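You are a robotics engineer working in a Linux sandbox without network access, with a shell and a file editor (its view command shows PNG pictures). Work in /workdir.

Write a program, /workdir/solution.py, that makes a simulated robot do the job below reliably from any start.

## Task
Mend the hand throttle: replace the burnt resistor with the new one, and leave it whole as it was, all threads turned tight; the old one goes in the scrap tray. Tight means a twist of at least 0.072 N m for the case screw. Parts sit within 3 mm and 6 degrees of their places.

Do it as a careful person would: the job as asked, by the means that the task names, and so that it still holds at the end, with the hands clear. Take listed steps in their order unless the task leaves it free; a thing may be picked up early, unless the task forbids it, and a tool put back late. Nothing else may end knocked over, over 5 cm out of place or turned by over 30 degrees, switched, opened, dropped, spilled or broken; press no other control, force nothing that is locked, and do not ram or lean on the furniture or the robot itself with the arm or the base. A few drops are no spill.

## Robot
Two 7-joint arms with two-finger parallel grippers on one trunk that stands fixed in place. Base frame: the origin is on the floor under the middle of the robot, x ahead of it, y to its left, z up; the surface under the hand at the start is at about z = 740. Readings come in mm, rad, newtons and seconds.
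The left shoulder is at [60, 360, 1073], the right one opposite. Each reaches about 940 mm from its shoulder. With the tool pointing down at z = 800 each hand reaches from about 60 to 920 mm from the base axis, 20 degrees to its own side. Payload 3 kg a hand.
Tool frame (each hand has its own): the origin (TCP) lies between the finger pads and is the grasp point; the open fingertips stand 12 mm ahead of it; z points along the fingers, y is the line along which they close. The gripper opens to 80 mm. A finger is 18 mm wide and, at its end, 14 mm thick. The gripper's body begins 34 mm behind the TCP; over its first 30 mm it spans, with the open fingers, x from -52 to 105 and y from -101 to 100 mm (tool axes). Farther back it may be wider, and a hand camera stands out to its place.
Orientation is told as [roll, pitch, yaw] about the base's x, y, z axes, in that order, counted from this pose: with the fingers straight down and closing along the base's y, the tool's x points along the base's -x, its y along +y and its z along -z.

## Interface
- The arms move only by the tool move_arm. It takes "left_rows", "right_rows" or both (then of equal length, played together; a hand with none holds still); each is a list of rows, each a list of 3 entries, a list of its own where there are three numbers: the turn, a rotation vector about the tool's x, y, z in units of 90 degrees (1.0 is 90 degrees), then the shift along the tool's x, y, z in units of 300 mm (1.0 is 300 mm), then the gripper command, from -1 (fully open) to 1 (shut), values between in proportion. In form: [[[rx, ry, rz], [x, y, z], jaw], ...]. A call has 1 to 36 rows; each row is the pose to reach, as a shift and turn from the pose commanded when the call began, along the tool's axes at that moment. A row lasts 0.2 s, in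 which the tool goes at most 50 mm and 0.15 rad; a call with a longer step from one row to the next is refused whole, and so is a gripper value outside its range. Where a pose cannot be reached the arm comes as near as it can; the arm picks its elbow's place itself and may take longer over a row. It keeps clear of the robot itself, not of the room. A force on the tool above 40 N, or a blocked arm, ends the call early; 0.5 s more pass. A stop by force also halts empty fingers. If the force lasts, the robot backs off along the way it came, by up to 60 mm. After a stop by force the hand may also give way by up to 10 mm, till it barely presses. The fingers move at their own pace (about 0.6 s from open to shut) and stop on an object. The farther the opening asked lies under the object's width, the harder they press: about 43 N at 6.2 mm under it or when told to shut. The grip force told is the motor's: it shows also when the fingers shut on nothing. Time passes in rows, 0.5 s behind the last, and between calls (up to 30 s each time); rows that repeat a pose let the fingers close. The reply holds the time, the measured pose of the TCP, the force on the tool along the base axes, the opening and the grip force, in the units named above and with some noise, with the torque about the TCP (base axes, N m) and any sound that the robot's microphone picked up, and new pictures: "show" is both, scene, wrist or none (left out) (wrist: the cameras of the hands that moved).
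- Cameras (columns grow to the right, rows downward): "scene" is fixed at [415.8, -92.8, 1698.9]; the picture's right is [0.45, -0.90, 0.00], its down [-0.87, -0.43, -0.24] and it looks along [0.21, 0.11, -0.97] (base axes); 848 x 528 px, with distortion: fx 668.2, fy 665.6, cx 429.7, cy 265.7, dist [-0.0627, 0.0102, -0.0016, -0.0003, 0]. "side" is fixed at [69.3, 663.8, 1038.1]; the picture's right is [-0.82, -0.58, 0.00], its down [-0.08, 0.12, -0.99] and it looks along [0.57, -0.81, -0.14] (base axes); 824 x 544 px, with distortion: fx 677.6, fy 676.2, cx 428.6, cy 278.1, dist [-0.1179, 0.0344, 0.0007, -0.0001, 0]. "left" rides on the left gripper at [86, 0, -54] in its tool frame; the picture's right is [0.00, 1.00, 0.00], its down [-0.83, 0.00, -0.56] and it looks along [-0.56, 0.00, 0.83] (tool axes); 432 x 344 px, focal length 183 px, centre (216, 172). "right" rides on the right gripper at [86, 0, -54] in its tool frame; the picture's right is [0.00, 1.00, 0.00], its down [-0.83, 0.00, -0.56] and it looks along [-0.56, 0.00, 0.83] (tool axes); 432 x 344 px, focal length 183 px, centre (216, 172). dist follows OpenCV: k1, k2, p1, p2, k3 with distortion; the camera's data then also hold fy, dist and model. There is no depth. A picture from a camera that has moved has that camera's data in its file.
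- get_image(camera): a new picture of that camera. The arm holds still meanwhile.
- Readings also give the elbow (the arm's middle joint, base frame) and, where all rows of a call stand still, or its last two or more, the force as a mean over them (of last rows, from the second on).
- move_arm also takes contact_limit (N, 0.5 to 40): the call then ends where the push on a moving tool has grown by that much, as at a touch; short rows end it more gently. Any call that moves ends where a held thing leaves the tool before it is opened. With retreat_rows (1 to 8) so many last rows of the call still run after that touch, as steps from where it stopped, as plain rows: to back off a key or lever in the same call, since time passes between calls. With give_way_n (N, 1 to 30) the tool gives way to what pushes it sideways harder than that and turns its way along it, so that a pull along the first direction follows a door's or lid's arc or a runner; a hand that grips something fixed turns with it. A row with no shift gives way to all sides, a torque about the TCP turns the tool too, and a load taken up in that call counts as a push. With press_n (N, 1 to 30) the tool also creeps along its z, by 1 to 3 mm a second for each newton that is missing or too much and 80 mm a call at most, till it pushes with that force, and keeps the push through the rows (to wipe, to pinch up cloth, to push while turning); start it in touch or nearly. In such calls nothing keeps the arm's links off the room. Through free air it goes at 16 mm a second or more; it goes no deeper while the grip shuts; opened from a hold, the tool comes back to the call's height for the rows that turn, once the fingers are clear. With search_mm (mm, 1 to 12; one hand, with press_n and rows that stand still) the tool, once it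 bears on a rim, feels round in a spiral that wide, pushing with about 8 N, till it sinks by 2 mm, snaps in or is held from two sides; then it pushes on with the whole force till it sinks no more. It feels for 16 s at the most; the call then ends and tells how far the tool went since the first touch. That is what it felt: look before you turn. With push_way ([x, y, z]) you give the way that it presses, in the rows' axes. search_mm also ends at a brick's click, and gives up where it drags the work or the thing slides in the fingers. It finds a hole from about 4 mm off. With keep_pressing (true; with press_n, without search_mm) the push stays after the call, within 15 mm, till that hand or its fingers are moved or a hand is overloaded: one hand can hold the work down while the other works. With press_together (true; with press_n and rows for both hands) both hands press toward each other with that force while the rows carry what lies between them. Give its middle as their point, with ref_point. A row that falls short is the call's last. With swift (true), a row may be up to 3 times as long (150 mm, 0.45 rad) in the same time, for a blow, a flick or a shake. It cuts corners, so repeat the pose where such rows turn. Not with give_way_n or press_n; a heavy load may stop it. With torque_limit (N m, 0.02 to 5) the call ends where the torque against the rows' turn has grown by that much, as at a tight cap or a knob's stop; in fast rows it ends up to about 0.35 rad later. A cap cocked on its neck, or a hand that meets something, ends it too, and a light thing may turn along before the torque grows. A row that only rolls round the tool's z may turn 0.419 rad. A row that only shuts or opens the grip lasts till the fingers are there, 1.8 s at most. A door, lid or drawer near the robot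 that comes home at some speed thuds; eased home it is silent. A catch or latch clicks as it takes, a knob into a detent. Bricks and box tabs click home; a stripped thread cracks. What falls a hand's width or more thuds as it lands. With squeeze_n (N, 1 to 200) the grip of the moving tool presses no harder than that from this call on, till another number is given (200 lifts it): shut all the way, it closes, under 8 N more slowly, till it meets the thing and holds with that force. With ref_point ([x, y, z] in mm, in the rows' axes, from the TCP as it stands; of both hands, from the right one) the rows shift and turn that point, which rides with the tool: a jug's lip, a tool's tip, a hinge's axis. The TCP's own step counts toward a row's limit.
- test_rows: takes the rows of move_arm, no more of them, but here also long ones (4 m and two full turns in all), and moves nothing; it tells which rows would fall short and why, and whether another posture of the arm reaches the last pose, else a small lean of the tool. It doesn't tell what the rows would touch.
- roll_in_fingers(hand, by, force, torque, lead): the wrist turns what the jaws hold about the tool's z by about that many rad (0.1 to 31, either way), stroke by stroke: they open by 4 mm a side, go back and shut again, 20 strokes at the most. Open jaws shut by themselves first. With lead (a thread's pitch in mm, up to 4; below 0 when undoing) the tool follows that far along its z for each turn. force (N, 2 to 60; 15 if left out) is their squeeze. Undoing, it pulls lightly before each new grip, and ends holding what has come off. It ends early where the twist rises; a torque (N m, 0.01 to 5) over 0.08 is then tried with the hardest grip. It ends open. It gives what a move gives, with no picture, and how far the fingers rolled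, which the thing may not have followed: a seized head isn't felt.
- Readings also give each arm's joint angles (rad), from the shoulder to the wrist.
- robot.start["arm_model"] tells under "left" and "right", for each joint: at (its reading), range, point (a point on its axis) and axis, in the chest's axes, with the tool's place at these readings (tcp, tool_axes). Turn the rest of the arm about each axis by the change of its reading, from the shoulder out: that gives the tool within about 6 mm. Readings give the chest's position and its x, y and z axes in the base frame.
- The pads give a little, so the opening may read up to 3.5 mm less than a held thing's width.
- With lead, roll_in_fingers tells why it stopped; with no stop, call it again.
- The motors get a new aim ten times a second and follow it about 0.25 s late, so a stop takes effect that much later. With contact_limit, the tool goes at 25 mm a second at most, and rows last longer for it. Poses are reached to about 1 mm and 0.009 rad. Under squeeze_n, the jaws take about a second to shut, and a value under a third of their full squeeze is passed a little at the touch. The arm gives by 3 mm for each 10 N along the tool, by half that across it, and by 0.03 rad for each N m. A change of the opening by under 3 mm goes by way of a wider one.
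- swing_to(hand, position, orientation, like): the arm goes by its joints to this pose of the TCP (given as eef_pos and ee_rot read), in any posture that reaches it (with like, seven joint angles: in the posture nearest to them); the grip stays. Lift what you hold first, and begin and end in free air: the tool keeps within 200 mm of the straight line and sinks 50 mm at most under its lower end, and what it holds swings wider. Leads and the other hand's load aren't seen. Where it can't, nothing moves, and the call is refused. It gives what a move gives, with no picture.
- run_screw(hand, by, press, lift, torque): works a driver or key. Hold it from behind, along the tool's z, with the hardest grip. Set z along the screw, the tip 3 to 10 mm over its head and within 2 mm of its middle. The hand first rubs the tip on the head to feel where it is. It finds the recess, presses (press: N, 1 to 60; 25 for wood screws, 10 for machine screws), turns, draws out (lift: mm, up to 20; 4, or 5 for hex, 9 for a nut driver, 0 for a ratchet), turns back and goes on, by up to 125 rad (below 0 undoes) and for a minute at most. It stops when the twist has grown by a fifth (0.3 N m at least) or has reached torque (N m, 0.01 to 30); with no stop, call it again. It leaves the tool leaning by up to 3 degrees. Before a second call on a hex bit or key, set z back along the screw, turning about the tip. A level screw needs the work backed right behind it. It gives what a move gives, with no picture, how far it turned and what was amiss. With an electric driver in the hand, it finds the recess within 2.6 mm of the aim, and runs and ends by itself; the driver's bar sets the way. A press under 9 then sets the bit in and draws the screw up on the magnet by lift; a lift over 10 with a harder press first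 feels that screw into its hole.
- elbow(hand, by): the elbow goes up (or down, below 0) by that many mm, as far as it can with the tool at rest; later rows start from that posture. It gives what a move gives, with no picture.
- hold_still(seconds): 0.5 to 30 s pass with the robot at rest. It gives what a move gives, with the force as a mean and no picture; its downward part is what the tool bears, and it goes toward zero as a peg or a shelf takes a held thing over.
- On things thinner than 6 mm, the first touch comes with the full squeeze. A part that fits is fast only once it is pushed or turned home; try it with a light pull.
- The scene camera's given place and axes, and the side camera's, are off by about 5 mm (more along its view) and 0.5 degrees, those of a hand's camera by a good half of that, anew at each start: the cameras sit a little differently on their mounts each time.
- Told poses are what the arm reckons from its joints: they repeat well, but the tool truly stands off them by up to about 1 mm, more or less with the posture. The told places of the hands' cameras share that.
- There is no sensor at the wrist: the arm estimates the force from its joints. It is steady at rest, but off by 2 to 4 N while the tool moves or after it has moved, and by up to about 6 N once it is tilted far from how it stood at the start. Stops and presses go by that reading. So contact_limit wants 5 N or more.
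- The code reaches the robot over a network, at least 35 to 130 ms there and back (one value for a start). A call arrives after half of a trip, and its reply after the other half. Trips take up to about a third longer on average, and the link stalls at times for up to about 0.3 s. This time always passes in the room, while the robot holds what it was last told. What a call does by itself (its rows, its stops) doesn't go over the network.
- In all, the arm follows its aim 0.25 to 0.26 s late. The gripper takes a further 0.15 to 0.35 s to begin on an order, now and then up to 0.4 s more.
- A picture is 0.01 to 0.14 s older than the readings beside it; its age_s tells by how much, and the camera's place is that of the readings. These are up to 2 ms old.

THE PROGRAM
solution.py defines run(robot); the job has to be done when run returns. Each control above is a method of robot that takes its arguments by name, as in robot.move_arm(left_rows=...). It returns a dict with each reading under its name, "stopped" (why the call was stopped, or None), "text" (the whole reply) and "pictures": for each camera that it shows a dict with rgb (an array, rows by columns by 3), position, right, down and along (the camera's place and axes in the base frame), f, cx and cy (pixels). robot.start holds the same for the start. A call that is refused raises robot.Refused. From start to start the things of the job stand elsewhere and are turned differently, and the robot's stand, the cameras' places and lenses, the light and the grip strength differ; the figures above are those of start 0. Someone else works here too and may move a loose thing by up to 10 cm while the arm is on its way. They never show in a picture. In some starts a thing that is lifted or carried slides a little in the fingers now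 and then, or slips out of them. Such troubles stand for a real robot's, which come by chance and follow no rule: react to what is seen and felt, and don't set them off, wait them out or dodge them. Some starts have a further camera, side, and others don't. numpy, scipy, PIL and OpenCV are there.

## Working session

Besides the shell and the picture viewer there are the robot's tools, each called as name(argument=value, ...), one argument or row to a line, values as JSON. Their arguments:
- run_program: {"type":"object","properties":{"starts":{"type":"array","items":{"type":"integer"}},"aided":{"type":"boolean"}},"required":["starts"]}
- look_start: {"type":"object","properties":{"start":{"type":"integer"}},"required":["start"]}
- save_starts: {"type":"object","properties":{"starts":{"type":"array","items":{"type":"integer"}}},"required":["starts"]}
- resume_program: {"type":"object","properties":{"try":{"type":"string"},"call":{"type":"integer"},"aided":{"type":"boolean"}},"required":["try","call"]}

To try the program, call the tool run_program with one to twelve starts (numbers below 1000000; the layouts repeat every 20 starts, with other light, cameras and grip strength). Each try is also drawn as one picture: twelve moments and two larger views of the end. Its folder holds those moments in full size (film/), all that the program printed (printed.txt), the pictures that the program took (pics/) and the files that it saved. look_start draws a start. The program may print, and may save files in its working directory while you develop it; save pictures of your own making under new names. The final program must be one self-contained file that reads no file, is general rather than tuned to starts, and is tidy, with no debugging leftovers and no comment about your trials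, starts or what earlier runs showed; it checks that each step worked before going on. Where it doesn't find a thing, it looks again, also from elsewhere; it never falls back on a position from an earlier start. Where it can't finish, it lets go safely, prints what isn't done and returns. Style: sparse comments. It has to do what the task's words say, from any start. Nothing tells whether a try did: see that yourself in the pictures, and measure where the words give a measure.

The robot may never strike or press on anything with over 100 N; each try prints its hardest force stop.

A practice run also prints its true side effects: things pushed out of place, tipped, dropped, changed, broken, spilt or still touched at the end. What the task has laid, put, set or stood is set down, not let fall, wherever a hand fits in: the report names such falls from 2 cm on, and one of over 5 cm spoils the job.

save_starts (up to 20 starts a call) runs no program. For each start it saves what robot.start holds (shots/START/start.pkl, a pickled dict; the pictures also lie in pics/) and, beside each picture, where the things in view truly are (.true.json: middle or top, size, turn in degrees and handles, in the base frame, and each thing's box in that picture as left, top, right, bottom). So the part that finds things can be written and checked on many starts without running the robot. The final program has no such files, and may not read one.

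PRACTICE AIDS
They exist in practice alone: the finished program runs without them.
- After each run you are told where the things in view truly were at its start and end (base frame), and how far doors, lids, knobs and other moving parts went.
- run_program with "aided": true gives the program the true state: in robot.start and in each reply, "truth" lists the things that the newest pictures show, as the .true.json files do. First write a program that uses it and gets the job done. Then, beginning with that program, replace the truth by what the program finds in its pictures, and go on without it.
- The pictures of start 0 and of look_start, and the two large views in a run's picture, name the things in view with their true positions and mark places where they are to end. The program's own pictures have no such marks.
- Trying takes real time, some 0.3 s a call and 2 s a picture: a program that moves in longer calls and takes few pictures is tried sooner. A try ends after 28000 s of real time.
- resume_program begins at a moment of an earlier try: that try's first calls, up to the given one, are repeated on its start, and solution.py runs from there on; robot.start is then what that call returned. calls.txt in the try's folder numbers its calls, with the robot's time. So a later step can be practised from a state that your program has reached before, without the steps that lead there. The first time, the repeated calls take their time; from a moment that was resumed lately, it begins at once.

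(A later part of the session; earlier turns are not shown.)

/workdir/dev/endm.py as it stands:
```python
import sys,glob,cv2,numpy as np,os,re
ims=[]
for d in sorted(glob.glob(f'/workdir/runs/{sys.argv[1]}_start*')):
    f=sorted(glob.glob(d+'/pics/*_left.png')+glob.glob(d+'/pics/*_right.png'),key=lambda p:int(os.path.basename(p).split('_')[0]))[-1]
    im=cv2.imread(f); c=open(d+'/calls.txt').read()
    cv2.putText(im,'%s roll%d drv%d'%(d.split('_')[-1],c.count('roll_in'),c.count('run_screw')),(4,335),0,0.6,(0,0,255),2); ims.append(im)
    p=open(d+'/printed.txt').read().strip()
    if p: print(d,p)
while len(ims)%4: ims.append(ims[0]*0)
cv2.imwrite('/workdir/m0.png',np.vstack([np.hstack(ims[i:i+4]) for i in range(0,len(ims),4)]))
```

run_program(
  starts=[72,92,84,90,91,106,99,112,104,110,97,80],
)

```text
start 72: the program ran to its end; ended at 892 s after 453 calls; force stops 0; side effects: none; picture: runs/034_start72/film.png
truly, at the start (base frame, mm): new resistor middle [628.0, 198.0, 752.0], turned 151.0 degrees; wiper trigger middle [625.0, 91.0, 760.0], turned -90.0 degrees; throttle cover middle [605.0, 71.0, 767.0], turned -90.0 degrees; case screw middle [627.0, 111.0, 771.0], turned -90.0 degrees; case screw middle [553.0, 42.0, 771.0], turned -90.0 degrees; burnt resistor middle [661.0, 75.0, 760.0], turned -90.0 degrees; scrap tray inside top [580.0, -210.0, 750.0], turned -90.0 degrees; scrap tray middle [580.0, -210.0, 757.0], turned -90.0 degrees; stubby screwdriver middle [608.0, 371.0, 794.0], turned 76.0 degrees; throttle work board middle [590.0, 75.0, 760.0], turned -90.0 degrees; throttle case middle [599.0, 71.0, 757.0], turned -90.0 degrees
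truly, at the end (base frame, mm): new resistor middle [663.0, 77.0, 760.0], turned 89.0 degrees; wiper trigger middle [627.0, 94.0, 760.0], turned -93.0 degrees; throttle cover middle [607.0, 74.0, 767.0], turned -92.0 degrees; case screw middle [629.0, 114.0, 771.0], turned 50.0 degrees; case screw middle [554.0, 46.0, 771.0], turned 44.0 degrees; burnt resistor middle [583.0, -208.0, 757.0], turned -91.0 degrees; scrap tray inside top [582.0, -207.0, 750.0], turned -90.0 degrees; stubby screwdriver middle [610.0, 374.0, 794.0], turned 30.0 degrees; scrap tray middle [582.0, -207.0, 757.0], turned -90.0 degrees; throttle work board middle [592.0, 78.0, 760.0], turned -90.0 degrees; throttle case middle [600.0, 74.0, 757.0], turned -91.0 degrees

start 92: the program ran to its end; ended at 880 s after 444 calls; force stops 0; side effects: none; picture: runs/034_start92/film.png
truly, at the start (base frame, mm): new resistor middle [628.0, 198.0, 752.0], turned 151.0 degrees; wiper trigger middle [625.0, 91.0, 760.0], turned -90.0 degrees; throttle cover middle [605.0, 71.0, 767.0], turned -90.0 degrees; case screw middle [627.0, 111.0, 771.0], turned -90.0 degrees; case screw middle [553.0, 42.0, 771.0], turned -90.0 degrees; burnt resistor middle [661.0, 75.0, 760.0], turned -90.0 degrees; scrap tray inside top [580.0, -210.0, 750.0], turned -90.0 degrees; stubby screwdriver middle [608.0, 371.0, 794.0], turned 76.0 degrees; scrap tray middle [580.0, -210.0, 757.0], turned -90.0 degrees; throttle work board middle [590.0, 75.0, 760.0], turned -90.0 degrees; throttle case middle [599.0, 71.0, 757.0], turned -90.0 degrees; throttle leaflet middle [875.0, 129.0, 873.0], turned -90.0 degrees
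truly, at the end (base frame, mm): new resistor middle [661.0, 76.0, 760.0], turned 89.0 degrees; wiper trigger middle [625.0, 92.0, 760.0], turned -91.0 degrees; throttle cover middle [605.0, 72.0, 767.0], turned -91.0 degrees; case screw middle [627.0, 112.0, 771.0], turned -21.0 degrees; case screw middle [553.0, 44.0, 771.0], turned 68.0 degrees; burnt resistor middle [585.0, -210.0, 757.0], turned -91.0 degrees; scrap tray inside top [581.0, -209.0, 750.0], turned -90.0 degrees; stubby screwdriver middle [609.0, 373.0, 794.0], turned 39.0 degrees; scrap tray middle [581.0, -209.0, 757.0], turned -90.0 degrees; throttle work board middle [591.0, 76.0, 760.0], turned -90.0 degrees

start 84: the program ran to its end; ended at 1048 s after 504 calls; force stops 0; side effects: none; picture: runs/034_start84/film.png
truly, at the start (base frame, mm): new resistor middle [617.0, 191.0, 752.0], turned -88.0 degrees; wiper trigger middle [675.0, 91.0, 760.0], turned -90.0 degrees; throttle cover middle [655.0, 71.0, 767.0], turned -90.0 degrees; case screw middle [677.0, 111.0, 771.0], turned -90.0 degrees; case screw middle [603.0, 42.0, 771.0], turned -90.0 degrees; burnt resistor middle [711.0, 75.0, 760.0], turned -90.0 degrees; scrap tray inside top [630.0, -210.0, 750.0], turned -90.0 degrees; scrap tray middle [630.0, -210.0, 757.0], turned -90.0 degrees; stubby screwdriver middle [658.0, 371.0, 794.0], turned 76.0 degrees; throttle case middle [649.0, 71.0, 757.0], turned -90.0 degrees; throttle work board middle [640.0, 75.0, 760.0], turned -90.0 degrees
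truly, at the end (base frame, mm): new resistor middle [710.0, 74.0, 760.0], turned -92.0 degrees; wiper trigger middle [675.0, 90.0, 760.0], turned -92.0 degrees; throttle cover middle [654.0, 71.0, 767.0], turned -92.0 degrees; case screw middle [677.0, 111.0, 771.0], turned -3.0 degrees; case screw middle [601.0, 44.0, 771.0], turned 86.0 degrees; burnt resistor middle [629.0, -210.0, 757.0], turned -90.0 degrees; scrap tray inside top [631.0, -209.0, 750.0], turned -90.0 degrees; stubby screwdriver middle [659.0, 366.0, 794.0], turned -180.0 degrees; scrap tray middle [631.0, -209.0, 757.0], turned -90.0 degrees

start 90: the program ran to its end; ended at 960 s after 481 calls; force stops 0; side effects: none; picture: runs/034_start90/film.png
truly, at the start (base frame, mm): new resistor middle [402.0, 166.0, 752.0], turned 73.0 degrees; wiper trigger middle [475.0, 91.0, 760.0], turned -90.0 degrees; throttle cover middle [455.0, 71.0, 767.0], turned -90.0 degrees; case screw middle [477.0, 111.0, 771.0], turned -90.0 degrees; case screw middle [403.0, 42.0, 771.0], turned -90.0 degrees; scrap tray inside top [427.0, -118.0, 750.0], turned 179.0 degrees; stubby screwdriver middle [458.0, 371.0, 794.0], turned 76.0 degrees; throttle leaflet middle [794.0, -26.0, 873.0], turned -103.0 degrees; throttle work board middle [440.0, 75.0, 760.0], turned -90.0 degrees; throttle case middle [449.0, 71.0, 757.0], turned -90.0 degrees; scrap tray middle [427.0, -118.0, 757.0], turned 179.0 degrees
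truly, at the end (base frame, mm): new resistor middle [510.0, 73.0, 760.0], turned 88.0 degrees; wiper trigger middle [474.0, 89.0, 760.0], turned -93.0 degrees; throttle cover middle [453.0, 70.0, 767.0], turned -92.0 degrees; case screw middle [477.0, 110.0, 771.0], turned 12.0 degrees; case screw middle [401.0, 43.0, 771.0], turned 39.0 degrees; burnt resistor middle [426.0, -119.0, 757.0], turned -90.0 degrees; scrap tray inside top [427.0, -118.0, 750.0], turned 179.0 degrees; stubby screwdriver middle [462.0, 367.0, 794.0], turned 117.0 degrees; scrap tray middle [427.0, -118.0, 757.0], turned 179.0 degrees; throttle work board middle [440.0, 75.0, 760.0], turned -90.0 degrees; throttle case middle [447.0, 70.0, 757.0], turned -92.0 degrees

start 91: the program ran to its end; ended at 984 s after 537 calls; force stops 0; side effects: none; picture: runs/034_start91/film.png
truly, at the start (base frame, mm): new resistor middle [589.0, 160.0, 752.0], turned -109.0 degrees; wiper trigger middle [675.0, 91.0, 760.0], turned -90.0 degrees; throttle cover middle [655.0, 71.0, 767.0], turned -90.0 degrees; case screw middle [677.0, 111.0, 771.0], turned -90.0 degrees; case screw middle [603.0, 42.0, 771.0], turned -90.0 degrees; scrap tray inside top [643.0, -87.0, 750.0], turned -82.0 degrees; scrap tray middle [643.0, -87.0, 757.0], turned -82.0 degrees; stubby screwdriver middle [658.0, 371.0, 794.0], turned 76.0 degrees; throttle work board middle [640.0, 75.0, 760.0], turned -90.0 degrees; throttle case middle [649.0, 71.0, 757.0], turned -90.0 degrees; throttle leaflet middle [951.0, -10.0, 873.0], turned -80.0 degrees
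truly, at the end (base frame, mm): new resistor middle [710.0, 72.0, 760.0], turned 90.0 degrees; wiper trigger middle [674.0, 88.0, 760.0], turned -91.0 degrees; throttle cover middle [653.0, 68.0, 767.0], turned -91.0 degrees; case screw middle [676.0, 109.0, 771.0], turned 179.0 degrees; case screw middle [601.0, 41.0, 771.0], turned 135.0 degrees; burnt resistor middle [640.0, -90.0, 757.0], turned -90.0 degrees; scrap tray inside top [642.0, -88.0, 750.0], turned -82.0 degrees; stubby screwdriver middle [657.0, 371.0, 794.0], turned 32.0 degrees; scrap tray middle [642.0, -88.0, 757.0], turned -82.0 degrees

start 106: the program ran to its end; ended at 928 s after 474 calls; force stops 0; side effects: none; picture: runs/034_start106/film.png
truly, at the start (base frame, mm): new resistor middle [851.0, -204.0, 752.0], turned -21.0 degrees; wiper trigger middle [775.0, -9.0, 760.0], turned -90.0 degrees; throttle cover middle [755.0, -29.0, 767.0], turned -90.0 degrees; case screw middle [777.0, 11.0, 771.0], turned -90.0 degrees; case screw middle [703.0, -58.0, 771.0], turned -90.0 degrees; burnt resistor middle [811.0, -25.0, 760.0], turned -90.0 degrees; scrap tray inside top [730.0, -310.0, 750.0], turned -90.0 degrees; stubby screwdriver middle [758.0, 271.0, 794.0], turned 76.0 degrees; scrap tray middle [730.0, -310.0, 757.0], turned -90.0 degrees; throttle work board middle [740.0, -25.0, 760.0], turned -90.0 degrees; throttle case middle [749.0, -29.0, 757.0], turned -90.0 degrees
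truly, at the end (base frame, mm): new resistor middle [814.0, -28.0, 760.0], turned 88.0 degrees; wiper trigger middle [778.0, -10.0, 760.0], turned -95.0 degrees; throttle cover middle [758.0, -29.0, 767.0], turned -93.0 degrees; case screw middle [781.0, 10.0, 771.0], turned -37.0 degrees; case screw middle [704.0, -56.0, 771.0], turned 39.0 degrees; burnt resistor middle [735.0, -311.0, 757.0], turned -90.0 degrees; scrap tray inside top [732.0, -310.0, 750.0], turned -90.0 degrees; scrap tray middle [732.0, -310.0, 757.0], turned -90.0 degrees; stubby screwdriver middle [765.0, 268.0, 794.0], turned 127.0 degrees

start 99: the program ran to its end; ended at 885 s after 441 calls; force stops 0; side effects: none; picture: runs/034_start99/film.png
truly, at the start (base frame, mm): new resistor middle [664.0, -123.0, 752.0], turned 102.0 degrees; wiper trigger middle [725.0, -9.0, 760.0], turned -90.0 degrees; throttle cover middle [705.0, -29.0, 767.0], turned -90.0 degrees; case screw middle [727.0, 11.0, 771.0], turned -90.0 degrees; case screw middle [653.0, -58.0, 771.0], turned -90.0 degrees; scrap tray inside top [708.0, -248.0, 750.0], turned 54.0 degrees; stubby screwdriver middle [708.0, 271.0, 794.0], turned 76.0 degrees; scrap tray middle [708.0, -248.0, 757.0], turned 54.0 degrees; throttle work board middle [690.0, -25.0, 760.0], turned -90.0 degrees; throttle case middle [699.0, -29.0, 757.0], turned -90.0 degrees
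truly, at the end (base frame, mm): new resistor middle [762.0, -24.0, 760.0], turned 90.0 degrees; wiper trigger middle [727.0, -8.0, 760.0], turned -91.0 degrees; throttle cover middle [706.0, -28.0, 767.0], turned -90.0 degrees; case screw middle [728.0, 13.0, 771.0], turned 52.0 degrees; case screw middle [654.0, -56.0, 771.0], turned 10.0 degrees; burnt resistor middle [706.0, -247.0, 757.0], turned -91.0 degrees; scrap tray inside top [710.0, -247.0, 750.0], turned 54.0 degrees; stubby screwdriver middle [710.0, 272.0, 794.0], turned 45.0 degrees; scrap tray middle [710.0, -247.0, 757.0], turned 54.0 degrees

start 112: the program ran to its end; ended at 851 s after 448 calls; force stops 0; side effects: none; picture: runs/034_start112/film.png
truly, at the start (base frame, mm): new resistor middle [628.0, 198.0, 752.0], turned 151.0 degrees; wiper trigger middle [625.0, 91.0, 760.0], turned -90.0 degrees; throttle cover middle [605.0, 71.0, 767.0], turned -90.0 degrees; case screw middle [627.0, 111.0, 771.0], turned -90.0 degrees; case screw middle [553.0, 42.0, 771.0], turned -90.0 degrees; burnt resistor middle [661.0, 75.0, 760.0], turned -90.0 degrees; scrap tray inside top [580.0, -210.0, 750.0], turned -90.0 degrees; stubby screwdriver middle [608.0, 371.0, 794.0], turned 76.0 degrees; scrap tray middle [580.0, -210.0, 757.0], turned -90.0 degrees; throttle work board middle [590.0, 75.0, 760.0], turned -90.0 degrees; throttle case middle [599.0, 71.0, 757.0], turned -90.0 degrees; throttle leaflet middle [875.0, 129.0, 873.0], turned -90.0 degrees
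truly, at the end (base frame, mm): new resistor middle [660.0, 77.0, 760.0], turned 91.0 degrees; wiper trigger middle [625.0, 91.0, 760.0], turned -89.0 degrees; throttle cover middle [604.0, 71.0, 767.0], turned -89.0 degrees; case screw middle [626.0, 112.0, 771.0], turned -30.0 degrees; case screw middle [553.0, 42.0, 771.0], turned 43.0 degrees; burnt resistor middle [579.0, -211.0, 757.0], turned -89.0 degrees; scrap tray inside top [580.0, -210.0, 750.0], turned -90.0 degrees; stubby screwdriver middle [608.0, 371.0, 794.0], turned 47.0 degrees; scrap tray middle [580.0, -210.0, 757.0], turned -90.0 degrees; throttle work board middle [590.0, 75.0, 760.0], turned -90.0 degrees

start 104: the program ran to its end; ended at 858 s after 421 calls; force stops 0; side effects: none; picture: runs/034_start104/film.png
truly, at the start (base frame, mm): new resistor middle [617.0, 191.0, 752.0], turned -88.0 degrees; wiper trigger middle [675.0, 91.0, 760.0], turned -90.0 degrees; throttle cover middle [655.0, 71.0, 767.0], turned -90.0 degrees; case screw middle [677.0, 111.0, 771.0], turned -90.0 degrees; case screw middle [603.0, 42.0, 771.0], turned -90.0 degrees; burnt resistor middle [711.0, 75.0, 760.0], turned -90.0 degrees; scrap tray inside top [630.0, -210.0, 750.0], turned -90.0 degrees; scrap tray middle [630.0, -210.0, 757.0], turned -90.0 degrees; stubby screwdriver middle [658.0, 371.0, 794.0], turned 76.0 degrees; throttle case middle [649.0, 71.0, 757.0], turned -90.0 degrees; throttle work board middle [640.0, 75.0, 760.0], turned -90.0 degrees
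truly, at the end (base frame, mm): new resistor middle [708.0, 74.0, 760.0], turned -92.0 degrees; wiper trigger middle [673.0, 90.0, 760.0], turned -92.0 degrees; throttle cover middle [652.0, 71.0, 767.0], turned -92.0 degrees; case screw middle [675.0, 110.0, 771.0], turned 46.0 degrees; case screw middle [599.0, 43.0, 771.0], turned 0.0 degrees; burnt resistor middle [630.0, -210.0, 757.0], turned -90.0 degrees; scrap tray inside top [629.0, -209.0, 750.0], turned -90.0 degrees; stubby screwdriver middle [657.0, 372.0, 794.0], turned 36.0 degrees; scrap tray middle [629.0, -209.0, 757.0], turned -90.0 degrees

start 110: the program ran to its end; ended at 897 s after 450 calls; force stops 0; side effects: none; picture: runs/034_start110/film.png
truly, at the start (base frame, mm): new resistor middle [402.0, 166.0, 752.0], turned 73.0 degrees; wiper trigger middle [475.0, 91.0, 760.0], turned -90.0 degrees; throttle cover middle [455.0, 71.0, 767.0], turned -90.0 degrees; case screw middle [477.0, 111.0, 771.0], turned -90.0 degrees; case screw middle [403.0, 42.0, 771.0], turned -90.0 degrees; burnt resistor middle [511.0, 75.0, 760.0], turned -90.0 degrees; scrap tray inside top [427.0, -118.0, 750.0], turned 179.0 degrees; stubby screwdriver middle [458.0, 371.0, 794.0], turned 76.0 degrees; throttle work board middle [440.0, 75.0, 760.0], turned -90.0 degrees; throttle leaflet middle [794.0, -26.0, 873.0], turned -103.0 degrees; throttle case middle [449.0, 71.0, 757.0], turned -90.0 degrees; scrap tray middle [427.0, -118.0, 757.0], turned 179.0 degrees
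truly, at the end (base frame, mm): new resistor middle [508.0, 72.0, 760.0], turned 88.0 degrees; wiper trigger middle [473.0, 89.0, 760.0], turned -92.0 degrees; throttle cover middle [452.0, 70.0, 767.0], turned -92.0 degrees; case screw middle [475.0, 109.0, 771.0], turned 68.0 degrees; case screw middle [399.0, 43.0, 771.0], turned -23.0 degrees; burnt resistor middle [424.0, -120.0, 757.0], turned -90.0 degrees; scrap tray inside top [427.0, -118.0, 750.0], turned 179.0 degrees; stubby screwdriver middle [462.0, 368.0, 794.0], turned 126.0 degrees; scrap tray middle [427.0, -118.0, 757.0], turned 179.0 degrees; throttle work board middle [439.0, 75.0, 760.0], turned -90.0 degrees; throttle case middle [446.0, 70.0, 757.0], turned -92.0 degrees

start 97: the program ran to its end; ended at 858 s after 434 calls; force stops 0; side effects: none; picture: runs/034_start97/film.png
truly, at the start (base frame, mm): new resistor middle [653.0, -14.0, 752.0], turned -163.0 degrees; wiper trigger middle [775.0, 91.0, 760.0], turned -90.0 degrees; throttle cover middle [755.0, 71.0, 767.0], turned -90.0 degrees; case screw middle [777.0, 111.0, 771.0], turned -90.0 degrees; case screw middle [703.0, 42.0, 771.0], turned -90.0 degrees; scrap tray inside top [730.0, -210.0, 750.0], turned -90.0 degrees; stubby screwdriver middle [758.0, 371.0, 794.0], turned 76.0 degrees; throttle work board middle [740.0, 75.0, 760.0], turned -90.0 degrees; throttle case middle [749.0, 71.0, 757.0], turned -90.0 degrees; scrap tray middle [730.0, -210.0, 757.0], turned -90.0 degrees
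truly, at the end (base frame, mm): new resistor middle [808.0, 74.0, 760.0], turned 88.0 degrees; wiper trigger middle [773.0, 91.0, 760.0], turned -92.0 degrees; throttle cover middle [752.0, 72.0, 767.0], turned -92.0 degrees; case screw middle [776.0, 111.0, 771.0], turned 61.0 degrees; case screw middle [699.0, 45.0, 771.0], turned 23.0 degrees; burnt resistor middle [734.0, -210.0, 757.0], turned -105.0 degrees; scrap tray inside top [730.0, -209.0, 750.0], turned -90.0 degrees; stubby screwdriver middle [757.0, 373.0, 794.0], turned 34.0 degrees; scrap tray middle [730.0, -209.0, 757.0], turned -90.0 degrees

start 80: the program ran to its end; ended at 821 s after 422 calls; force stops 0; side effects: none; picture: runs/034_start80/film.png
truly, at the start (base frame, mm): new resistor middle [652.0, -21.0, 752.0], turned -127.0 degrees; wiper trigger middle [575.0, 91.0, 760.0], turned -90.0 degrees; throttle cover middle [555.0, 71.0, 767.0], turned -90.0 degrees; case screw middle [577.0, 111.0, 771.0], turned -90.0 degrees; case screw middle [503.0, 42.0, 771.0], turned -90.0 degrees; scrap tray inside top [596.0, -167.0, 750.0], turned -36.0 degrees; stubby screwdriver middle [558.0, 371.0, 794.0], turned 76.0 degrees; scrap tray middle [596.0, -167.0, 757.0], turned -36.0 degrees; throttle work board middle [540.0, 75.0, 760.0], turned -90.0 degrees; throttle case middle [549.0, 71.0, 757.0], turned -90.0 degrees; throttle leaflet middle [887.0, -9.0, 873.0], turned -85.0 degrees
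truly, at the end (base frame, mm): new resistor middle [611.0, 75.0, 760.0], turned 89.0 degrees; wiper trigger middle [575.0, 91.0, 760.0], turned -91.0 degrees; throttle cover middle [554.0, 71.0, 767.0], turned -91.0 degrees; case screw middle [577.0, 111.0, 771.0], turned 69.0 degrees; case screw middle [502.0, 43.0, 771.0], turned -23.0 degrees; burnt resistor middle [598.0, -166.0, 757.0], turned -89.0 degrees; scrap tray inside top [596.0, -166.0, 750.0], turned -36.0 degrees; stubby screwdriver middle [558.0, 372.0, 794.0], turned 37.0 degrees; scrap tray middle [596.0, -166.0, 757.0], turned -36.0 degrees; throttle work board middle [540.0, 76.0, 760.0], turned -90.0 degrees; throttle case middle [549.0, 71.0, 757.0], turned -91.0 degrees
```

```bash
cd /workdir; for d in runs/034_*; do echo "$d: $(cat $d/printed.txt | head -3) | $(grep -c run_screw $d/calls.txt) run_screw, $(grep -c roll_in $d/calls.txt) roll"; done; python3 dev/endm.py 034
```

```text
runs/034_start104:  | 0 run_screw, 2 roll
runs/034_start106:  | 3 run_screw, 0 roll
runs/034_start110:  | 2 run_screw, 0 roll
runs/034_start112:  | 0 run_screw, 2 roll
runs/034_start72:  | 0 run_screw, 2 roll
runs/034_start80:  | 0 run_screw, 2 roll
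runs/034_start84:  | 1 run_screw, 2 roll
runs/034_start90:  | 1 run_screw, 2 roll
runs/034_start91:  | 0 run_screw, 2 roll
runs/034_start92:  | 0 run_screw, 2 roll
runs/034_start97:  | 0 run_screw, 2 roll
runs/034_start99:  | 0 run_screw, 2 roll
```

View /workdir/m0.png

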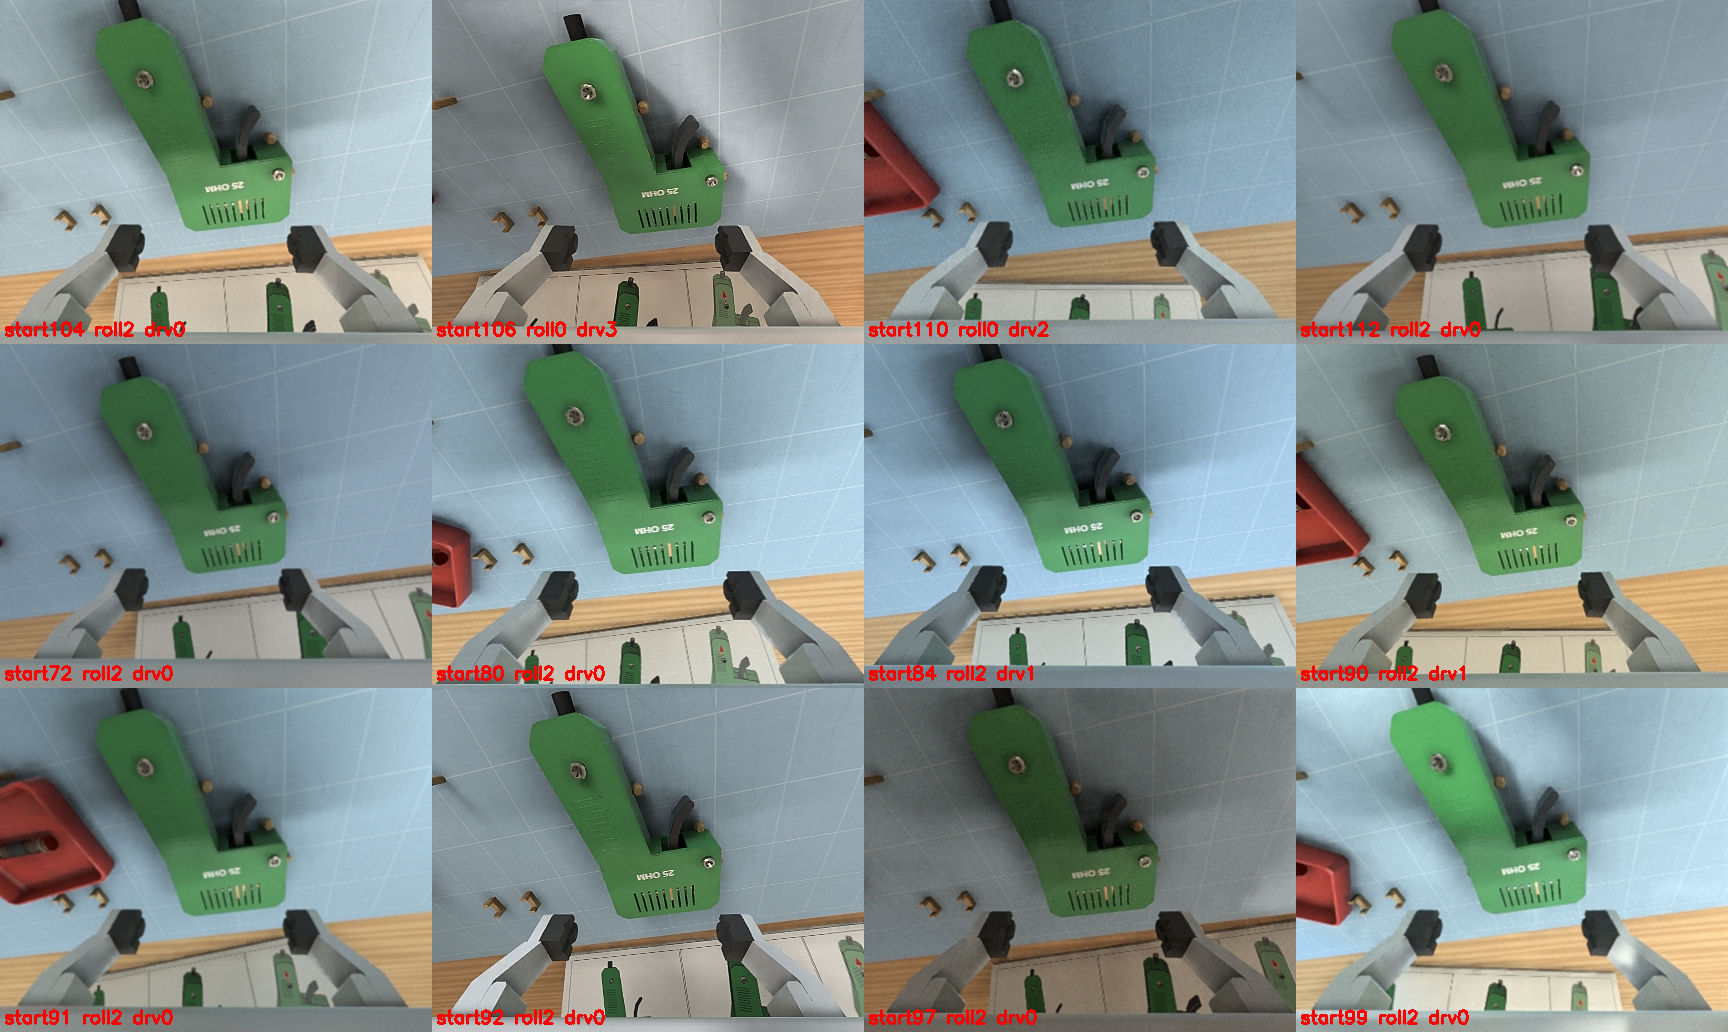

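run_program(
  starts=[81,82,83,85,87,88,89,93,94,95,96,118],
)

```text
start 81: the program ran to its end; ended at 836 s after 420 calls; force stops 0; side effects: none; picture: runs/035_start81/film.png
truly, at the start (base frame, mm): new resistor middle [546.0, -77.0, 752.0], turned -39.0 degrees; wiper trigger middle [625.0, 41.0, 760.0], turned -90.0 degrees; throttle cover middle [605.0, 21.0, 767.0], turned -90.0 degrees; case screw middle [627.0, 61.0, 771.0], turned -90.0 degrees; case screw middle [553.0, -8.0, 771.0], turned -90.0 degrees; burnt resistor middle [661.0, 25.0, 760.0], turned -90.0 degrees; scrap tray inside top [608.0, -213.0, 750.0], turned -20.0 degrees; scrap tray middle [608.0, -213.0, 757.0], turned -20.0 degrees; stubby screwdriver middle [608.0, 321.0, 794.0], turned 76.0 degrees; throttle work board middle [590.0, 25.0, 760.0], turned -90.0 degrees; throttle case middle [599.0, 21.0, 757.0], turned -90.0 degrees; throttle leaflet middle [906.0, 39.0, 873.0], turned -78.0 degrees
truly, at the end (base frame, mm): new resistor middle [663.0, 23.0, 760.0], turned -92.0 degrees; wiper trigger middle [628.0, 40.0, 760.0], turned -93.0 degrees; throttle cover middle [607.0, 21.0, 767.0], turned -92.0 degrees; case screw middle [630.0, 60.0, 771.0], turned 38.0 degrees; case screw middle [554.0, -6.0, 771.0], turned 13.0 degrees; burnt resistor middle [604.0, -214.0, 757.0], turned -90.0 degrees; scrap tray inside top [610.0, -213.0, 750.0], turned -20.0 degrees; stubby screwdriver middle [610.0, 322.0, 794.0], turned 40.0 degrees; scrap tray middle [610.0, -213.0, 757.0], turned -20.0 degrees

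start 82: the program ran to its end; ended at 898 s after 452 calls; force stops 0; side effects: none; picture: runs/035_start82/film.png
truly, at the start (base frame, mm): new resistor middle [577.0, -56.0, 752.0], turned -80.0 degrees; wiper trigger middle [575.0, 91.0, 760.0], turned -90.0 degrees; throttle cover middle [555.0, 70.0, 767.0], turned -90.0 degrees; case screw middle [577.0, 111.0, 771.0], turned -90.0 degrees; case screw middle [503.0, 42.0, 771.0], turned -90.0 degrees; burnt resistor middle [611.0, 75.0, 760.0], turned -90.0 degrees; scrap tray inside top [530.0, -210.0, 750.0], turned -90.0 degrees; stubby screwdriver middle [559.0, 371.0, 794.0], turned 76.0 degrees; scrap tray middle [530.0, -210.0, 757.0], turned -90.0 degrees; throttle work board middle [540.0, 75.0, 760.0], turned -90.0 degrees; throttle case middle [549.0, 70.0, 757.0], turned -90.0 degrees; throttle leaflet middle [844.0, 11.0, 873.0], turned -85.0 degrees
truly, at the end (base frame, mm): new resistor middle [610.0, 72.0, 760.0], turned -92.0 degrees; wiper trigger middle [575.0, 90.0, 760.0], turned -93.0 degrees; throttle cover middle [554.0, 70.0, 767.0], turned -92.0 degrees; case screw middle [578.0, 110.0, 771.0], turned 41.0 degrees; case screw middle [501.0, 44.0, 771.0], turned 58.0 degrees; burnt resistor middle [530.0, -212.0, 757.0], turned -90.0 degrees; scrap tray inside top [530.0, -210.0, 750.0], turned -90.0 degrees; stubby screwdriver middle [562.0, 370.0, 794.0], turned 127.0 degrees; scrap tray middle [530.0, -210.0, 757.0], turned -90.0 degrees; throttle work board middle [540.0, 75.0, 760.0], turned -90.0 degrees; throttle case middle [548.0, 71.0, 757.0], turned -92.0 degrees

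start 83: the program ran to its end; ended at 887 s after 457 calls; force stops 0; side effects: none; picture: runs/035_start83/film.png
truly, at the start (base frame, mm): new resistor middle [616.0, -103.0, 752.0], turned -60.0 degrees; wiper trigger middle [725.0, 41.0, 760.0], turned -90.0 degrees; throttle cover middle [705.0, 21.0, 767.0], turned -90.0 degrees; case screw middle [727.0, 61.0, 771.0], turned -90.0 degrees; case screw middle [653.0, -8.0, 771.0], turned -90.0 degrees; burnt resistor middle [761.0, 25.0, 760.0], turned -90.0 degrees; scrap tray inside top [754.0, -211.0, 750.0], turned 166.0 degrees; scrap tray middle [754.0, -211.0, 757.0], turned 166.0 degrees; stubby screwdriver middle [708.0, 321.0, 794.0], turned 76.0 degrees; throttle case middle [699.0, 21.0, 757.0], turned -90.0 degrees; throttle work board middle [690.0, 25.0, 760.0], turned -90.0 degrees
truly, at the end (base frame, mm): new resistor middle [760.0, 26.0, 760.0], turned -89.0 degrees; wiper trigger middle [723.0, 41.0, 760.0], turned -89.0 degrees; throttle cover middle [704.0, 21.0, 767.0], turned -89.0 degrees; case screw middle [725.0, 62.0, 771.0], turned 10.0 degrees; case screw middle [652.0, -8.0, 771.0], turned 53.0 degrees; burnt resistor middle [752.0, -210.0, 757.0], turned -106.0 degrees; scrap tray inside top [753.0, -211.0, 750.0], turned 166.0 degrees; stubby screwdriver middle [707.0, 321.0, 794.0], turned 35.0 degrees; scrap tray middle [753.0, -211.0, 757.0], turned 166.0 degrees

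start 85: the program ran to its end; ended at 860 s after 420 calls; force stops 0; side effects: none; picture: runs/035_start85/film.png
truly, at the start (base frame, mm): new resistor middle [612.0, -161.0, 752.0], turned 33.0 degrees; wiper trigger middle [675.0, 41.0, 760.0], turned -90.0 degrees; throttle cover middle [655.0, 21.0, 767.0], turned -90.0 degrees; case screw middle [677.0, 61.0, 771.0], turned -90.0 degrees; case screw middle [603.0, -8.0, 771.0], turned -90.0 degrees; burnt resistor middle [711.0, 25.0, 760.0], turned -90.0 degrees; scrap tray inside top [630.0, -260.0, 750.0], turned -90.0 degrees; stubby screwdriver middle [658.0, 321.0, 794.0], turned 76.0 degrees; scrap tray middle [630.0, -260.0, 757.0], turned -90.0 degrees; throttle work board middle [640.0, 25.0, 760.0], turned -90.0 degrees; throttle case middle [649.0, 21.0, 757.0], turned -90.0 degrees
truly, at the end (base frame, mm): new resistor middle [711.0, 27.0, 760.0], turned -90.0 degrees; wiper trigger middle [675.0, 42.0, 760.0], turned -91.0 degrees; throttle cover middle [655.0, 22.0, 767.0], turned -90.0 degrees; case screw middle [677.0, 62.0, 771.0], turned 49.0 degrees; case screw middle [603.0, -7.0, 771.0], turned 45.0 degrees; burnt resistor middle [633.0, -260.0, 757.0], turned -91.0 degrees; scrap tray inside top [630.0, -259.0, 750.0], turned -90.0 degrees; stubby screwdriver middle [658.0, 322.0, 794.0], turned 37.0 degrees; scrap tray middle [630.0, -259.0, 757.0], turned -90.0 degrees

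start 87: the program ran to its end; ended at 932 s after 474 calls; force stops 0; side effects: none; picture: runs/035_start87/film.png
truly, at the start (base frame, mm): new resistor middle [569.0, -50.0, 752.0], turned -99.0 degrees; wiper trigger middle [675.0, 91.0, 760.0], turned -90.0 degrees; throttle cover middle [655.0, 71.0, 767.0], turned -90.0 degrees; case screw middle [677.0, 111.0, 771.0], turned -90.0 degrees; case screw middle [603.0, 42.0, 771.0], turned -90.0 degrees; burnt resistor middle [711.0, 75.0, 760.0], turned -90.0 degrees; scrap tray inside top [630.0, -210.0, 750.0], turned -90.0 degrees; scrap tray middle [630.0, -210.0, 757.0], turned -90.0 degrees; stubby screwdriver middle [658.0, 371.0, 794.0], turned 76.0 degrees; throttle work board middle [640.0, 75.0, 760.0], turned -90.0 degrees; throttle case middle [649.0, 71.0, 757.0], turned -90.0 degrees
truly, at the end (base frame, mm): new resistor middle [709.0, 74.0, 760.0], turned -92.0 degrees; wiper trigger middle [674.0, 91.0, 760.0], turned -92.0 degrees; throttle cover middle [654.0, 72.0, 767.0], turned -93.0 degrees; case screw middle [677.0, 111.0, 771.0], turned 28.0 degrees; case screw middle [600.0, 45.0, 771.0], turned 33.0 degrees; burnt resistor middle [632.0, -209.0, 757.0], turned -90.0 degrees; scrap tray inside top [629.0, -208.0, 750.0], turned -90.0 degrees; stubby screwdriver middle [659.0, 368.0, 794.0], turned 98.0 degrees; scrap tray middle [629.0, -208.0, 757.0], turned -90.0 degrees

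start 88: the program ran to its end; ended at 959 s after 481 calls; force stops 0; side effects: none; picture: runs/035_start88/film.png
truly, at the start (base frame, mm): new resistor middle [794.0, -151.0, 752.0], turned 174.0 degrees; wiper trigger middle [725.0, 91.0, 760.0], turned -90.0 degrees; throttle cover middle [705.0, 71.0, 767.0], turned -90.0 degrees; case screw middle [727.0, 111.0, 771.0], turned -90.0 degrees; case screw middle [653.0, 42.0, 771.0], turned -90.0 degrees; burnt resistor middle [761.0, 75.0, 760.0], turned -90.0 degrees; scrap tray inside top [680.0, -210.0, 750.0], turned -90.0 degrees; stubby screwdriver middle [708.0, 371.0, 794.0], turned 76.0 degrees; scrap tray middle [680.0, -210.0, 757.0], turned -90.0 degrees; throttle work board middle [690.0, 75.0, 760.0], turned -90.0 degrees; throttle case middle [699.0, 71.0, 757.0], turned -90.0 degrees
truly, at the end (base frame, mm): new resistor middle [759.0, 73.0, 760.0], turned 88.0 degrees; wiper trigger middle [724.0, 90.0, 760.0], turned -93.0 degrees; throttle cover middle [703.0, 71.0, 767.0], turned -93.0 degrees; case screw middle [726.0, 111.0, 771.0], turned 10.0 degrees; case screw middle [650.0, 44.0, 771.0], turned 33.0 degrees; burnt resistor middle [676.0, -210.0, 757.0], turned -104.0 degrees; scrap tray inside top [679.0, -209.0, 750.0], turned -90.0 degrees; stubby screwdriver middle [711.0, 369.0, 794.0], turned 121.0 degrees; scrap tray middle [679.0, -209.0, 757.0], turned -90.0 degrees

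start 89: the program ran to its end; ended at 932 s after 468 calls; force stops 0; side effects: none; picture: runs/035_start89/film.png
truly, at the start (base frame, mm): new resistor middle [694.0, -186.0, 752.0], turned 93.0 degrees; wiper trigger middle [675.0, 41.0, 760.0], turned -90.0 degrees; throttle cover middle [655.0, 21.0, 767.0], turned -90.0 degrees; case screw middle [677.0, 61.0, 771.0], turned -90.0 degrees; case screw middle [603.0, -8.0, 771.0], turned -90.0 degrees; burnt resistor middle [711.0, 25.0, 760.0], turned -90.0 degrees; scrap tray inside top [630.0, -260.0, 750.0], turned -90.0 degrees; stubby screwdriver middle [658.0, 321.0, 794.0], turned 76.0 degrees; scrap tray middle [630.0, -260.0, 757.0], turned -90.0 degrees; throttle work board middle [640.0, 25.0, 760.0], turned -90.0 degrees; throttle case middle [649.0, 21.0, 757.0], turned -90.0 degrees
truly, at the end (base frame, mm): new resistor middle [712.0, 25.0, 760.0], turned 89.0 degrees; wiper trigger middle [677.0, 41.0, 760.0], turned -92.0 degrees; throttle cover middle [656.0, 22.0, 767.0], turned -91.0 degrees; case screw middle [679.0, 62.0, 771.0], turned 31.0 degrees; case screw middle [604.0, -6.0, 771.0], turned 44.0 degrees; burnt resistor middle [634.0, -260.0, 757.0], turned -90.0 degrees; scrap tray inside top [631.0, -259.0, 750.0], turned -90.0 degrees; stubby screwdriver middle [659.0, 322.0, 794.0], turned 28.0 degrees; scrap tray middle [631.0, -259.0, 757.0], turned -90.0 degrees

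start 93: the program ran to its end; ended at 834 s after 415 calls; force stops 0; side effects: none; picture: runs/035_start93/film.png
truly, at the start (base frame, mm): new resistor middle [706.0, -107.0, 752.0], turned 137.0 degrees; wiper trigger middle [625.0, 41.0, 760.0], turned -90.0 degrees; throttle cover middle [605.0, 21.0, 767.0], turned -90.0 degrees; case screw middle [627.0, 61.0, 771.0], turned -90.0 degrees; case screw middle [553.0, -8.0, 771.0], turned -90.0 degrees; burnt resistor middle [661.0, 25.0, 760.0], turned -90.0 degrees; scrap tray inside top [669.0, -220.0, 750.0], turned -86.0 degrees; stubby screwdriver middle [608.0, 321.0, 794.0], turned 76.0 degrees; scrap tray middle [669.0, -220.0, 757.0], turned -86.0 degrees; throttle work board middle [590.0, 25.0, 760.0], turned -90.0 degrees; throttle case middle [599.0, 21.0, 757.0], turned -90.0 degrees; throttle leaflet middle [899.0, 2.0, 873.0], turned -91.0 degrees
truly, at the end (base frame, mm): new resistor middle [661.0, 26.0, 760.0], turned -91.0 degrees; wiper trigger middle [626.0, 43.0, 760.0], turned -93.0 degrees; throttle cover middle [606.0, 23.0, 767.0], turned -92.0 degrees; case screw middle [628.0, 63.0, 771.0], turned 22.0 degrees; case screw middle [552.0, -4.0, 771.0], turned -105.0 degrees; burnt resistor middle [668.0, -221.0, 757.0], turned -90.0 degrees; scrap tray inside top [669.0, -218.0, 750.0], turned -86.0 degrees; stubby screwdriver middle [609.0, 323.0, 794.0], turned 45.0 degrees; scrap tray middle [669.0, -218.0, 757.0], turned -86.0 degrees

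start 94: the program ran to its end; ended at 914 s after 465 calls; force stops 0; side effects: none; picture: runs/035_start94/film.png
truly, at the start (base frame, mm): new resistor middle [627.0, -134.0, 752.0], turned -18.0 degrees; wiper trigger middle [725.0, 41.0, 760.0], turned -90.0 degrees; throttle cover middle [705.0, 21.0, 767.0], turned -90.0 degrees; case screw middle [727.0, 61.0, 771.0], turned -90.0 degrees; case screw middle [653.0, -8.0, 771.0], turned -90.0 degrees; burnt resistor middle [761.0, 25.0, 760.0], turned -90.0 degrees; scrap tray inside top [680.0, -260.0, 750.0], turned -90.0 degrees; stubby screwdriver middle [708.0, 321.0, 794.0], turned 76.0 degrees; throttle work board middle [690.0, 25.0, 760.0], turned -90.0 degrees; throttle case middle [699.0, 21.0, 757.0], turned -90.0 degrees; scrap tray middle [680.0, -260.0, 757.0], turned -90.0 degrees
truly, at the end (base frame, mm): new resistor middle [759.0, 24.0, 760.0], turned -90.0 degrees; wiper trigger middle [724.0, 39.0, 760.0], turned -90.0 degrees; throttle cover middle [704.0, 19.0, 767.0], turned -90.0 degrees; case screw middle [726.0, 60.0, 771.0], turned 69.0 degrees; case screw middle [652.0, -9.0, 771.0], turned 150.0 degrees; burnt resistor middle [680.0, -261.0, 757.0], turned -90.0 degrees; scrap tray inside top [680.0, -260.0, 750.0], turned -90.0 degrees; stubby screwdriver middle [707.0, 321.0, 794.0], turned 40.0 degrees; scrap tray middle [680.0, -260.0, 757.0], turned -90.0 degrees

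start 95: the program ran to its end; ended at 857 s after 442 calls; force stops 0; side effects: none; picture: runs/035_start95/film.png
truly, at the start (base frame, mm): new resistor middle [779.0, 102.0, 752.0], turned 34.0 degrees; wiper trigger middle [675.0, 91.0, 760.0], turned -90.0 degrees; throttle cover middle [655.0, 71.0, 767.0], turned -90.0 degrees; case screw middle [677.0, 111.0, 771.0], turned -90.0 degrees; case screw middle [603.0, 42.0, 771.0], turned -90.0 degrees; burnt resistor middle [711.0, 75.0, 760.0], turned -90.0 degrees; scrap tray inside top [630.0, -210.0, 750.0], turned -90.0 degrees; stubby screwdriver middle [658.0, 371.0, 794.0], turned 76.0 degrees; scrap tray middle [630.0, -210.0, 757.0], turned -90.0 degrees; throttle work board middle [640.0, 75.0, 760.0], turned -90.0 degrees; throttle case middle [649.0, 71.0, 757.0], turned -90.0 degrees; throttle leaflet middle [973.0, -47.0, 873.0], turned -77.0 degrees
truly, at the end (base frame, mm): new resistor middle [711.0, 76.0, 760.0], turned -92.0 degrees; wiper trigger middle [676.0, 93.0, 760.0], turned -93.0 degrees; throttle cover middle [655.0, 74.0, 767.0], turned -92.0 degrees; case screw middle [678.0, 114.0, 771.0], turned -10.0 degrees; case screw middle [602.0, 48.0, 771.0], turned 39.0 degrees; burnt resistor middle [628.0, -206.0, 757.0], turned -90.0 degrees; scrap tray inside top [629.0, -206.0, 750.0], turned -90.0 degrees; stubby screwdriver middle [658.0, 375.0, 794.0], turned 37.0 degrees; scrap tray middle [629.0, -206.0, 757.0], turned -90.0 degrees; throttle work board middle [640.0, 79.0, 760.0], turned -90.0 degrees

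start 96: the program ran to its end; ended at 835 s after 431 calls; force stops 0; side effects: none; picture: runs/035_start96/film.png
truly, at the start (base frame, mm): new resistor middle [653.0, -33.0, 752.0], turned -162.0 degrees; wiper trigger middle [725.0, 91.0, 760.0], turned -90.0 degrees; throttle cover middle [705.0, 71.0, 767.0], turned -90.0 degrees; case screw middle [727.0, 111.0, 771.0], turned -90.0 degrees; case screw middle [653.0, 42.0, 771.0], turned -90.0 degrees; burnt resistor middle [761.0, 75.0, 760.0], turned -90.0 degrees; scrap tray inside top [680.0, -210.0, 750.0], turned -90.0 degrees; stubby screwdriver middle [708.0, 371.0, 794.0], turned 76.0 degrees; scrap tray middle [680.0, -210.0, 757.0], turned -90.0 degrees; throttle case middle [699.0, 71.0, 757.0], turned -90.0 degrees; throttle work board middle [690.0, 75.0, 760.0], turned -90.0 degrees
truly, at the end (base frame, mm): new resistor middle [762.0, 72.0, 760.0], turned 89.0 degrees; wiper trigger middle [726.0, 89.0, 760.0], turned -92.0 degrees; throttle cover middle [706.0, 69.0, 767.0], turned -91.0 degrees; case screw middle [728.0, 109.0, 771.0], turned 61.0 degrees; case screw middle [653.0, 41.0, 771.0], turned 40.0 degrees; burnt resistor middle [681.0, -209.0, 757.0], turned -90.0 degrees; scrap tray inside top [681.0, -210.0, 750.0], turned -90.0 degrees; stubby screwdriver middle [709.0, 371.0, 794.0], turned 54.0 degrees; scrap tray middle [681.0, -210.0, 757.0], turned -90.0 degrees

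start 118: the program ran to its end; ended at 953 s after 490 calls; force stops 0; side effects: none; picture: runs/035_start118/film.png
truly, at the start (base frame, mm): new resistor middle [614.0, -37.0, 752.0], turned -14.0 degrees; wiper trigger middle [775.0, 41.0, 760.0], turned -90.0 degrees; throttle cover middle [755.0, 20.0, 767.0], turned -90.0 degrees; case screw middle [777.0, 61.0, 771.0], turned -90.0 degrees; case screw middle [703.0, -8.0, 771.0], turned -90.0 degrees; scrap tray inside top [730.0, -260.0, 750.0], turned -90.0 degrees; stubby screwdriver middle [759.0, 321.0, 794.0], turned 76.0 degrees; scrap tray middle [730.0, -260.0, 757.0], turned -90.0 degrees; throttle work board middle [740.0, 25.0, 760.0], turned -90.0 degrees; throttle case middle [749.0, 20.0, 757.0], turned -90.0 degrees
truly, at the end (base frame, mm): new resistor middle [811.0, 22.0, 760.0], turned -93.0 degrees; wiper trigger middle [776.0, 40.0, 760.0], turned -93.0 degrees; throttle cover middle [755.0, 20.0, 767.0], turned -92.0 degrees; case screw middle [779.0, 60.0, 771.0], turned 22.0 degrees; case screw middle [702.0, -6.0, 771.0], turned 153.0 degrees; burnt resistor middle [729.0, -260.0, 757.0], turned -91.0 degrees; scrap tray inside top [730.0, -260.0, 750.0], turned -90.0 degrees; stubby screwdriver middle [759.0, 316.0, 794.0], turned 96.0 degrees; scrap tray middle [730.0, -260.0, 757.0], turned -90.0 degrees
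```

```bash
cd /workdir; for d in runs/035_*; do echo -n "$d:[$(cat $d/printed.txt)] "; done; echo; python3 dev/endm.py 035; python3 - <<'E'
import numpy as np
# start: resistor, trigger, cover, screw1, screw2, burnt, tray (x,y,yaw) at the end
D={72:[(663,77,89),(627,94,-93),(607,74,-92),(629,114),(554,46),(583,-208),(582,-207)],
92:[(661,76,89),(625,92,-91),(605,72,-91),(627,112),(553,44),(585,-210),(581,-209)],
84:[(710,74,-92),(675,90,-92),(654,71,-92),(677,111),(601,44),(629,-210),(631,-209)],
90:[(510,73,88),(474,89,-93),(453,70,-92),(477,110),(401,43),(426,-119),(427,-118)],
91:[(710,72,90),(674,88,-91),(653,68,-91),(676,109),(601,41),(640,-90),(642,-88)],
106:[(814,-28,88),(778,-10,-95),(758,-29,-93),(781,10),(704,-56),(735,-311),(732,-310)],
99:[(762,-24,90),(727,-8,-91),(706,-28,-90),(728,13),(654,-56),(706,-247),(710,-247)],
112:[(660,77,91),(625,91,-89),(604,71,-89),(626,112),(553,42),(579,-211),(580,-210)],
104:[(708,74,-92),(673,90,-92),(652,71,-92),(675,110),(599,43),(630,-210),(629,-209)],
110:[(508,72,88),(473,89,-92),(452,70,-92),(475,109),(399,43),(424,-120),(427,-118)],
97:[(808,74,88),(773,91,-92),(752,72,-92),(776,111),(699,45),(734,-210),(730,-209)],
80:[(611,75,89),(575,91,-91),(554,71,-91),(577,111),(502,43),(598,-166),(596,-166)],
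81:[(663,23,-92),(628,40,-93),(607,21,-92),(630,60),(554,-6),(604,-214),(610,-213)],
82:[(610,72,-92),(575,90,-93),(554,70,-92),(578,110),(501,44),(530,-212),(530,-210)],
83:[(760,26,-89),(723,41,-89),(704,21,-89),(725,62),(652,-8),(752,-210),(753,-211)],
85:[(711,27,-90),(675,42,-91),(655,22,-90),(677,62),(603,-7),(633,-260),(630,-259)],
87:[(709,74,-92),(674,91,-92),(654,72,-93),(677,111),(600,45),(632,-209),(629,-208)],
88:[(759,73,88),(724,90,-93),(703,71,-93),(726,111),(650,44),(676,-210),(679,-209)],
89:[(712,25,89),(677,41,-92),(656,22,-91),(679,62),(604,-6),(634,-260),(631,-259)],
93:[(661,26,-91),(626,43,-93),(606,23,-92),(628,63),(552,-4),(668,-221),(669,-218)],
94:[(759,24,-90),(724,39,-90),(704,19,-90),(726,60),(652,-9),(680,-261),(680,-260)],
95:[(711,76,-92),(676,93,-93),(655,74,-92),(678,114),(602,48),(628,-206),(629,-206)],
96:[(762,72,89),(726,89,-92),(706,69,-91),(728,109),(653,41),(681,-209),(681,-210)],
118:[(811,22,-93),(776,40,-93),(755,20,-92),(779,60),(702,-6),(729,-260),(730,-260)]}
home=np.array([(56,4.5),(20,20.5),(0,0),(22,40.5),(-52,-28.5)]); W=[];A=[];B=[]
for s,v in D.items():
    a=np.radians(v[2][2]+90); R=np.array([[np.cos(a),np.sin(a)],[-np.sin(a),np.cos(a)]])
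    W.append([np.linalg.norm(R@(np.array(p[:2])-v[2][:2])-h) for p,h in zip(v,home)])
    A.append([abs((v[k][2]-v[2][2]+90)%180-90) for k in (0,1)]); B.append(np.linalg.norm(np.subtract(v[5],v[6])))
print('max mm',np.max(W,0).round(1),'max deg',np.max(A,0),'burnt from tray middle',max(B))
E
cmp solution.py /tmp/solution_034.py && cmp solution.py runs/035_start118/solution.py && echo same; grep -nE "open\(|truth|pickle|imwrite|start [0-9]|print\(" solution.py
```

```text
runs/035_start118:[] runs/035_start81:[] runs/035_start82:[] runs/035_start83:[] runs/035_start85:[] runs/035_start87:[] runs/035_start88:[] runs/035_start89:[] runs/035_start93:[] runs/035_start94:[] runs/035_start95:[] runs/035_start96:[] 
max mm [1.2 1.6 0.  1.4 1.4] max deg [1 2] burnt from tray middle 6.082762530298219
same
1475:        print(f"Stopped because {trouble}. Not done: {', '.join(name for name, _ in steps)}.")
```

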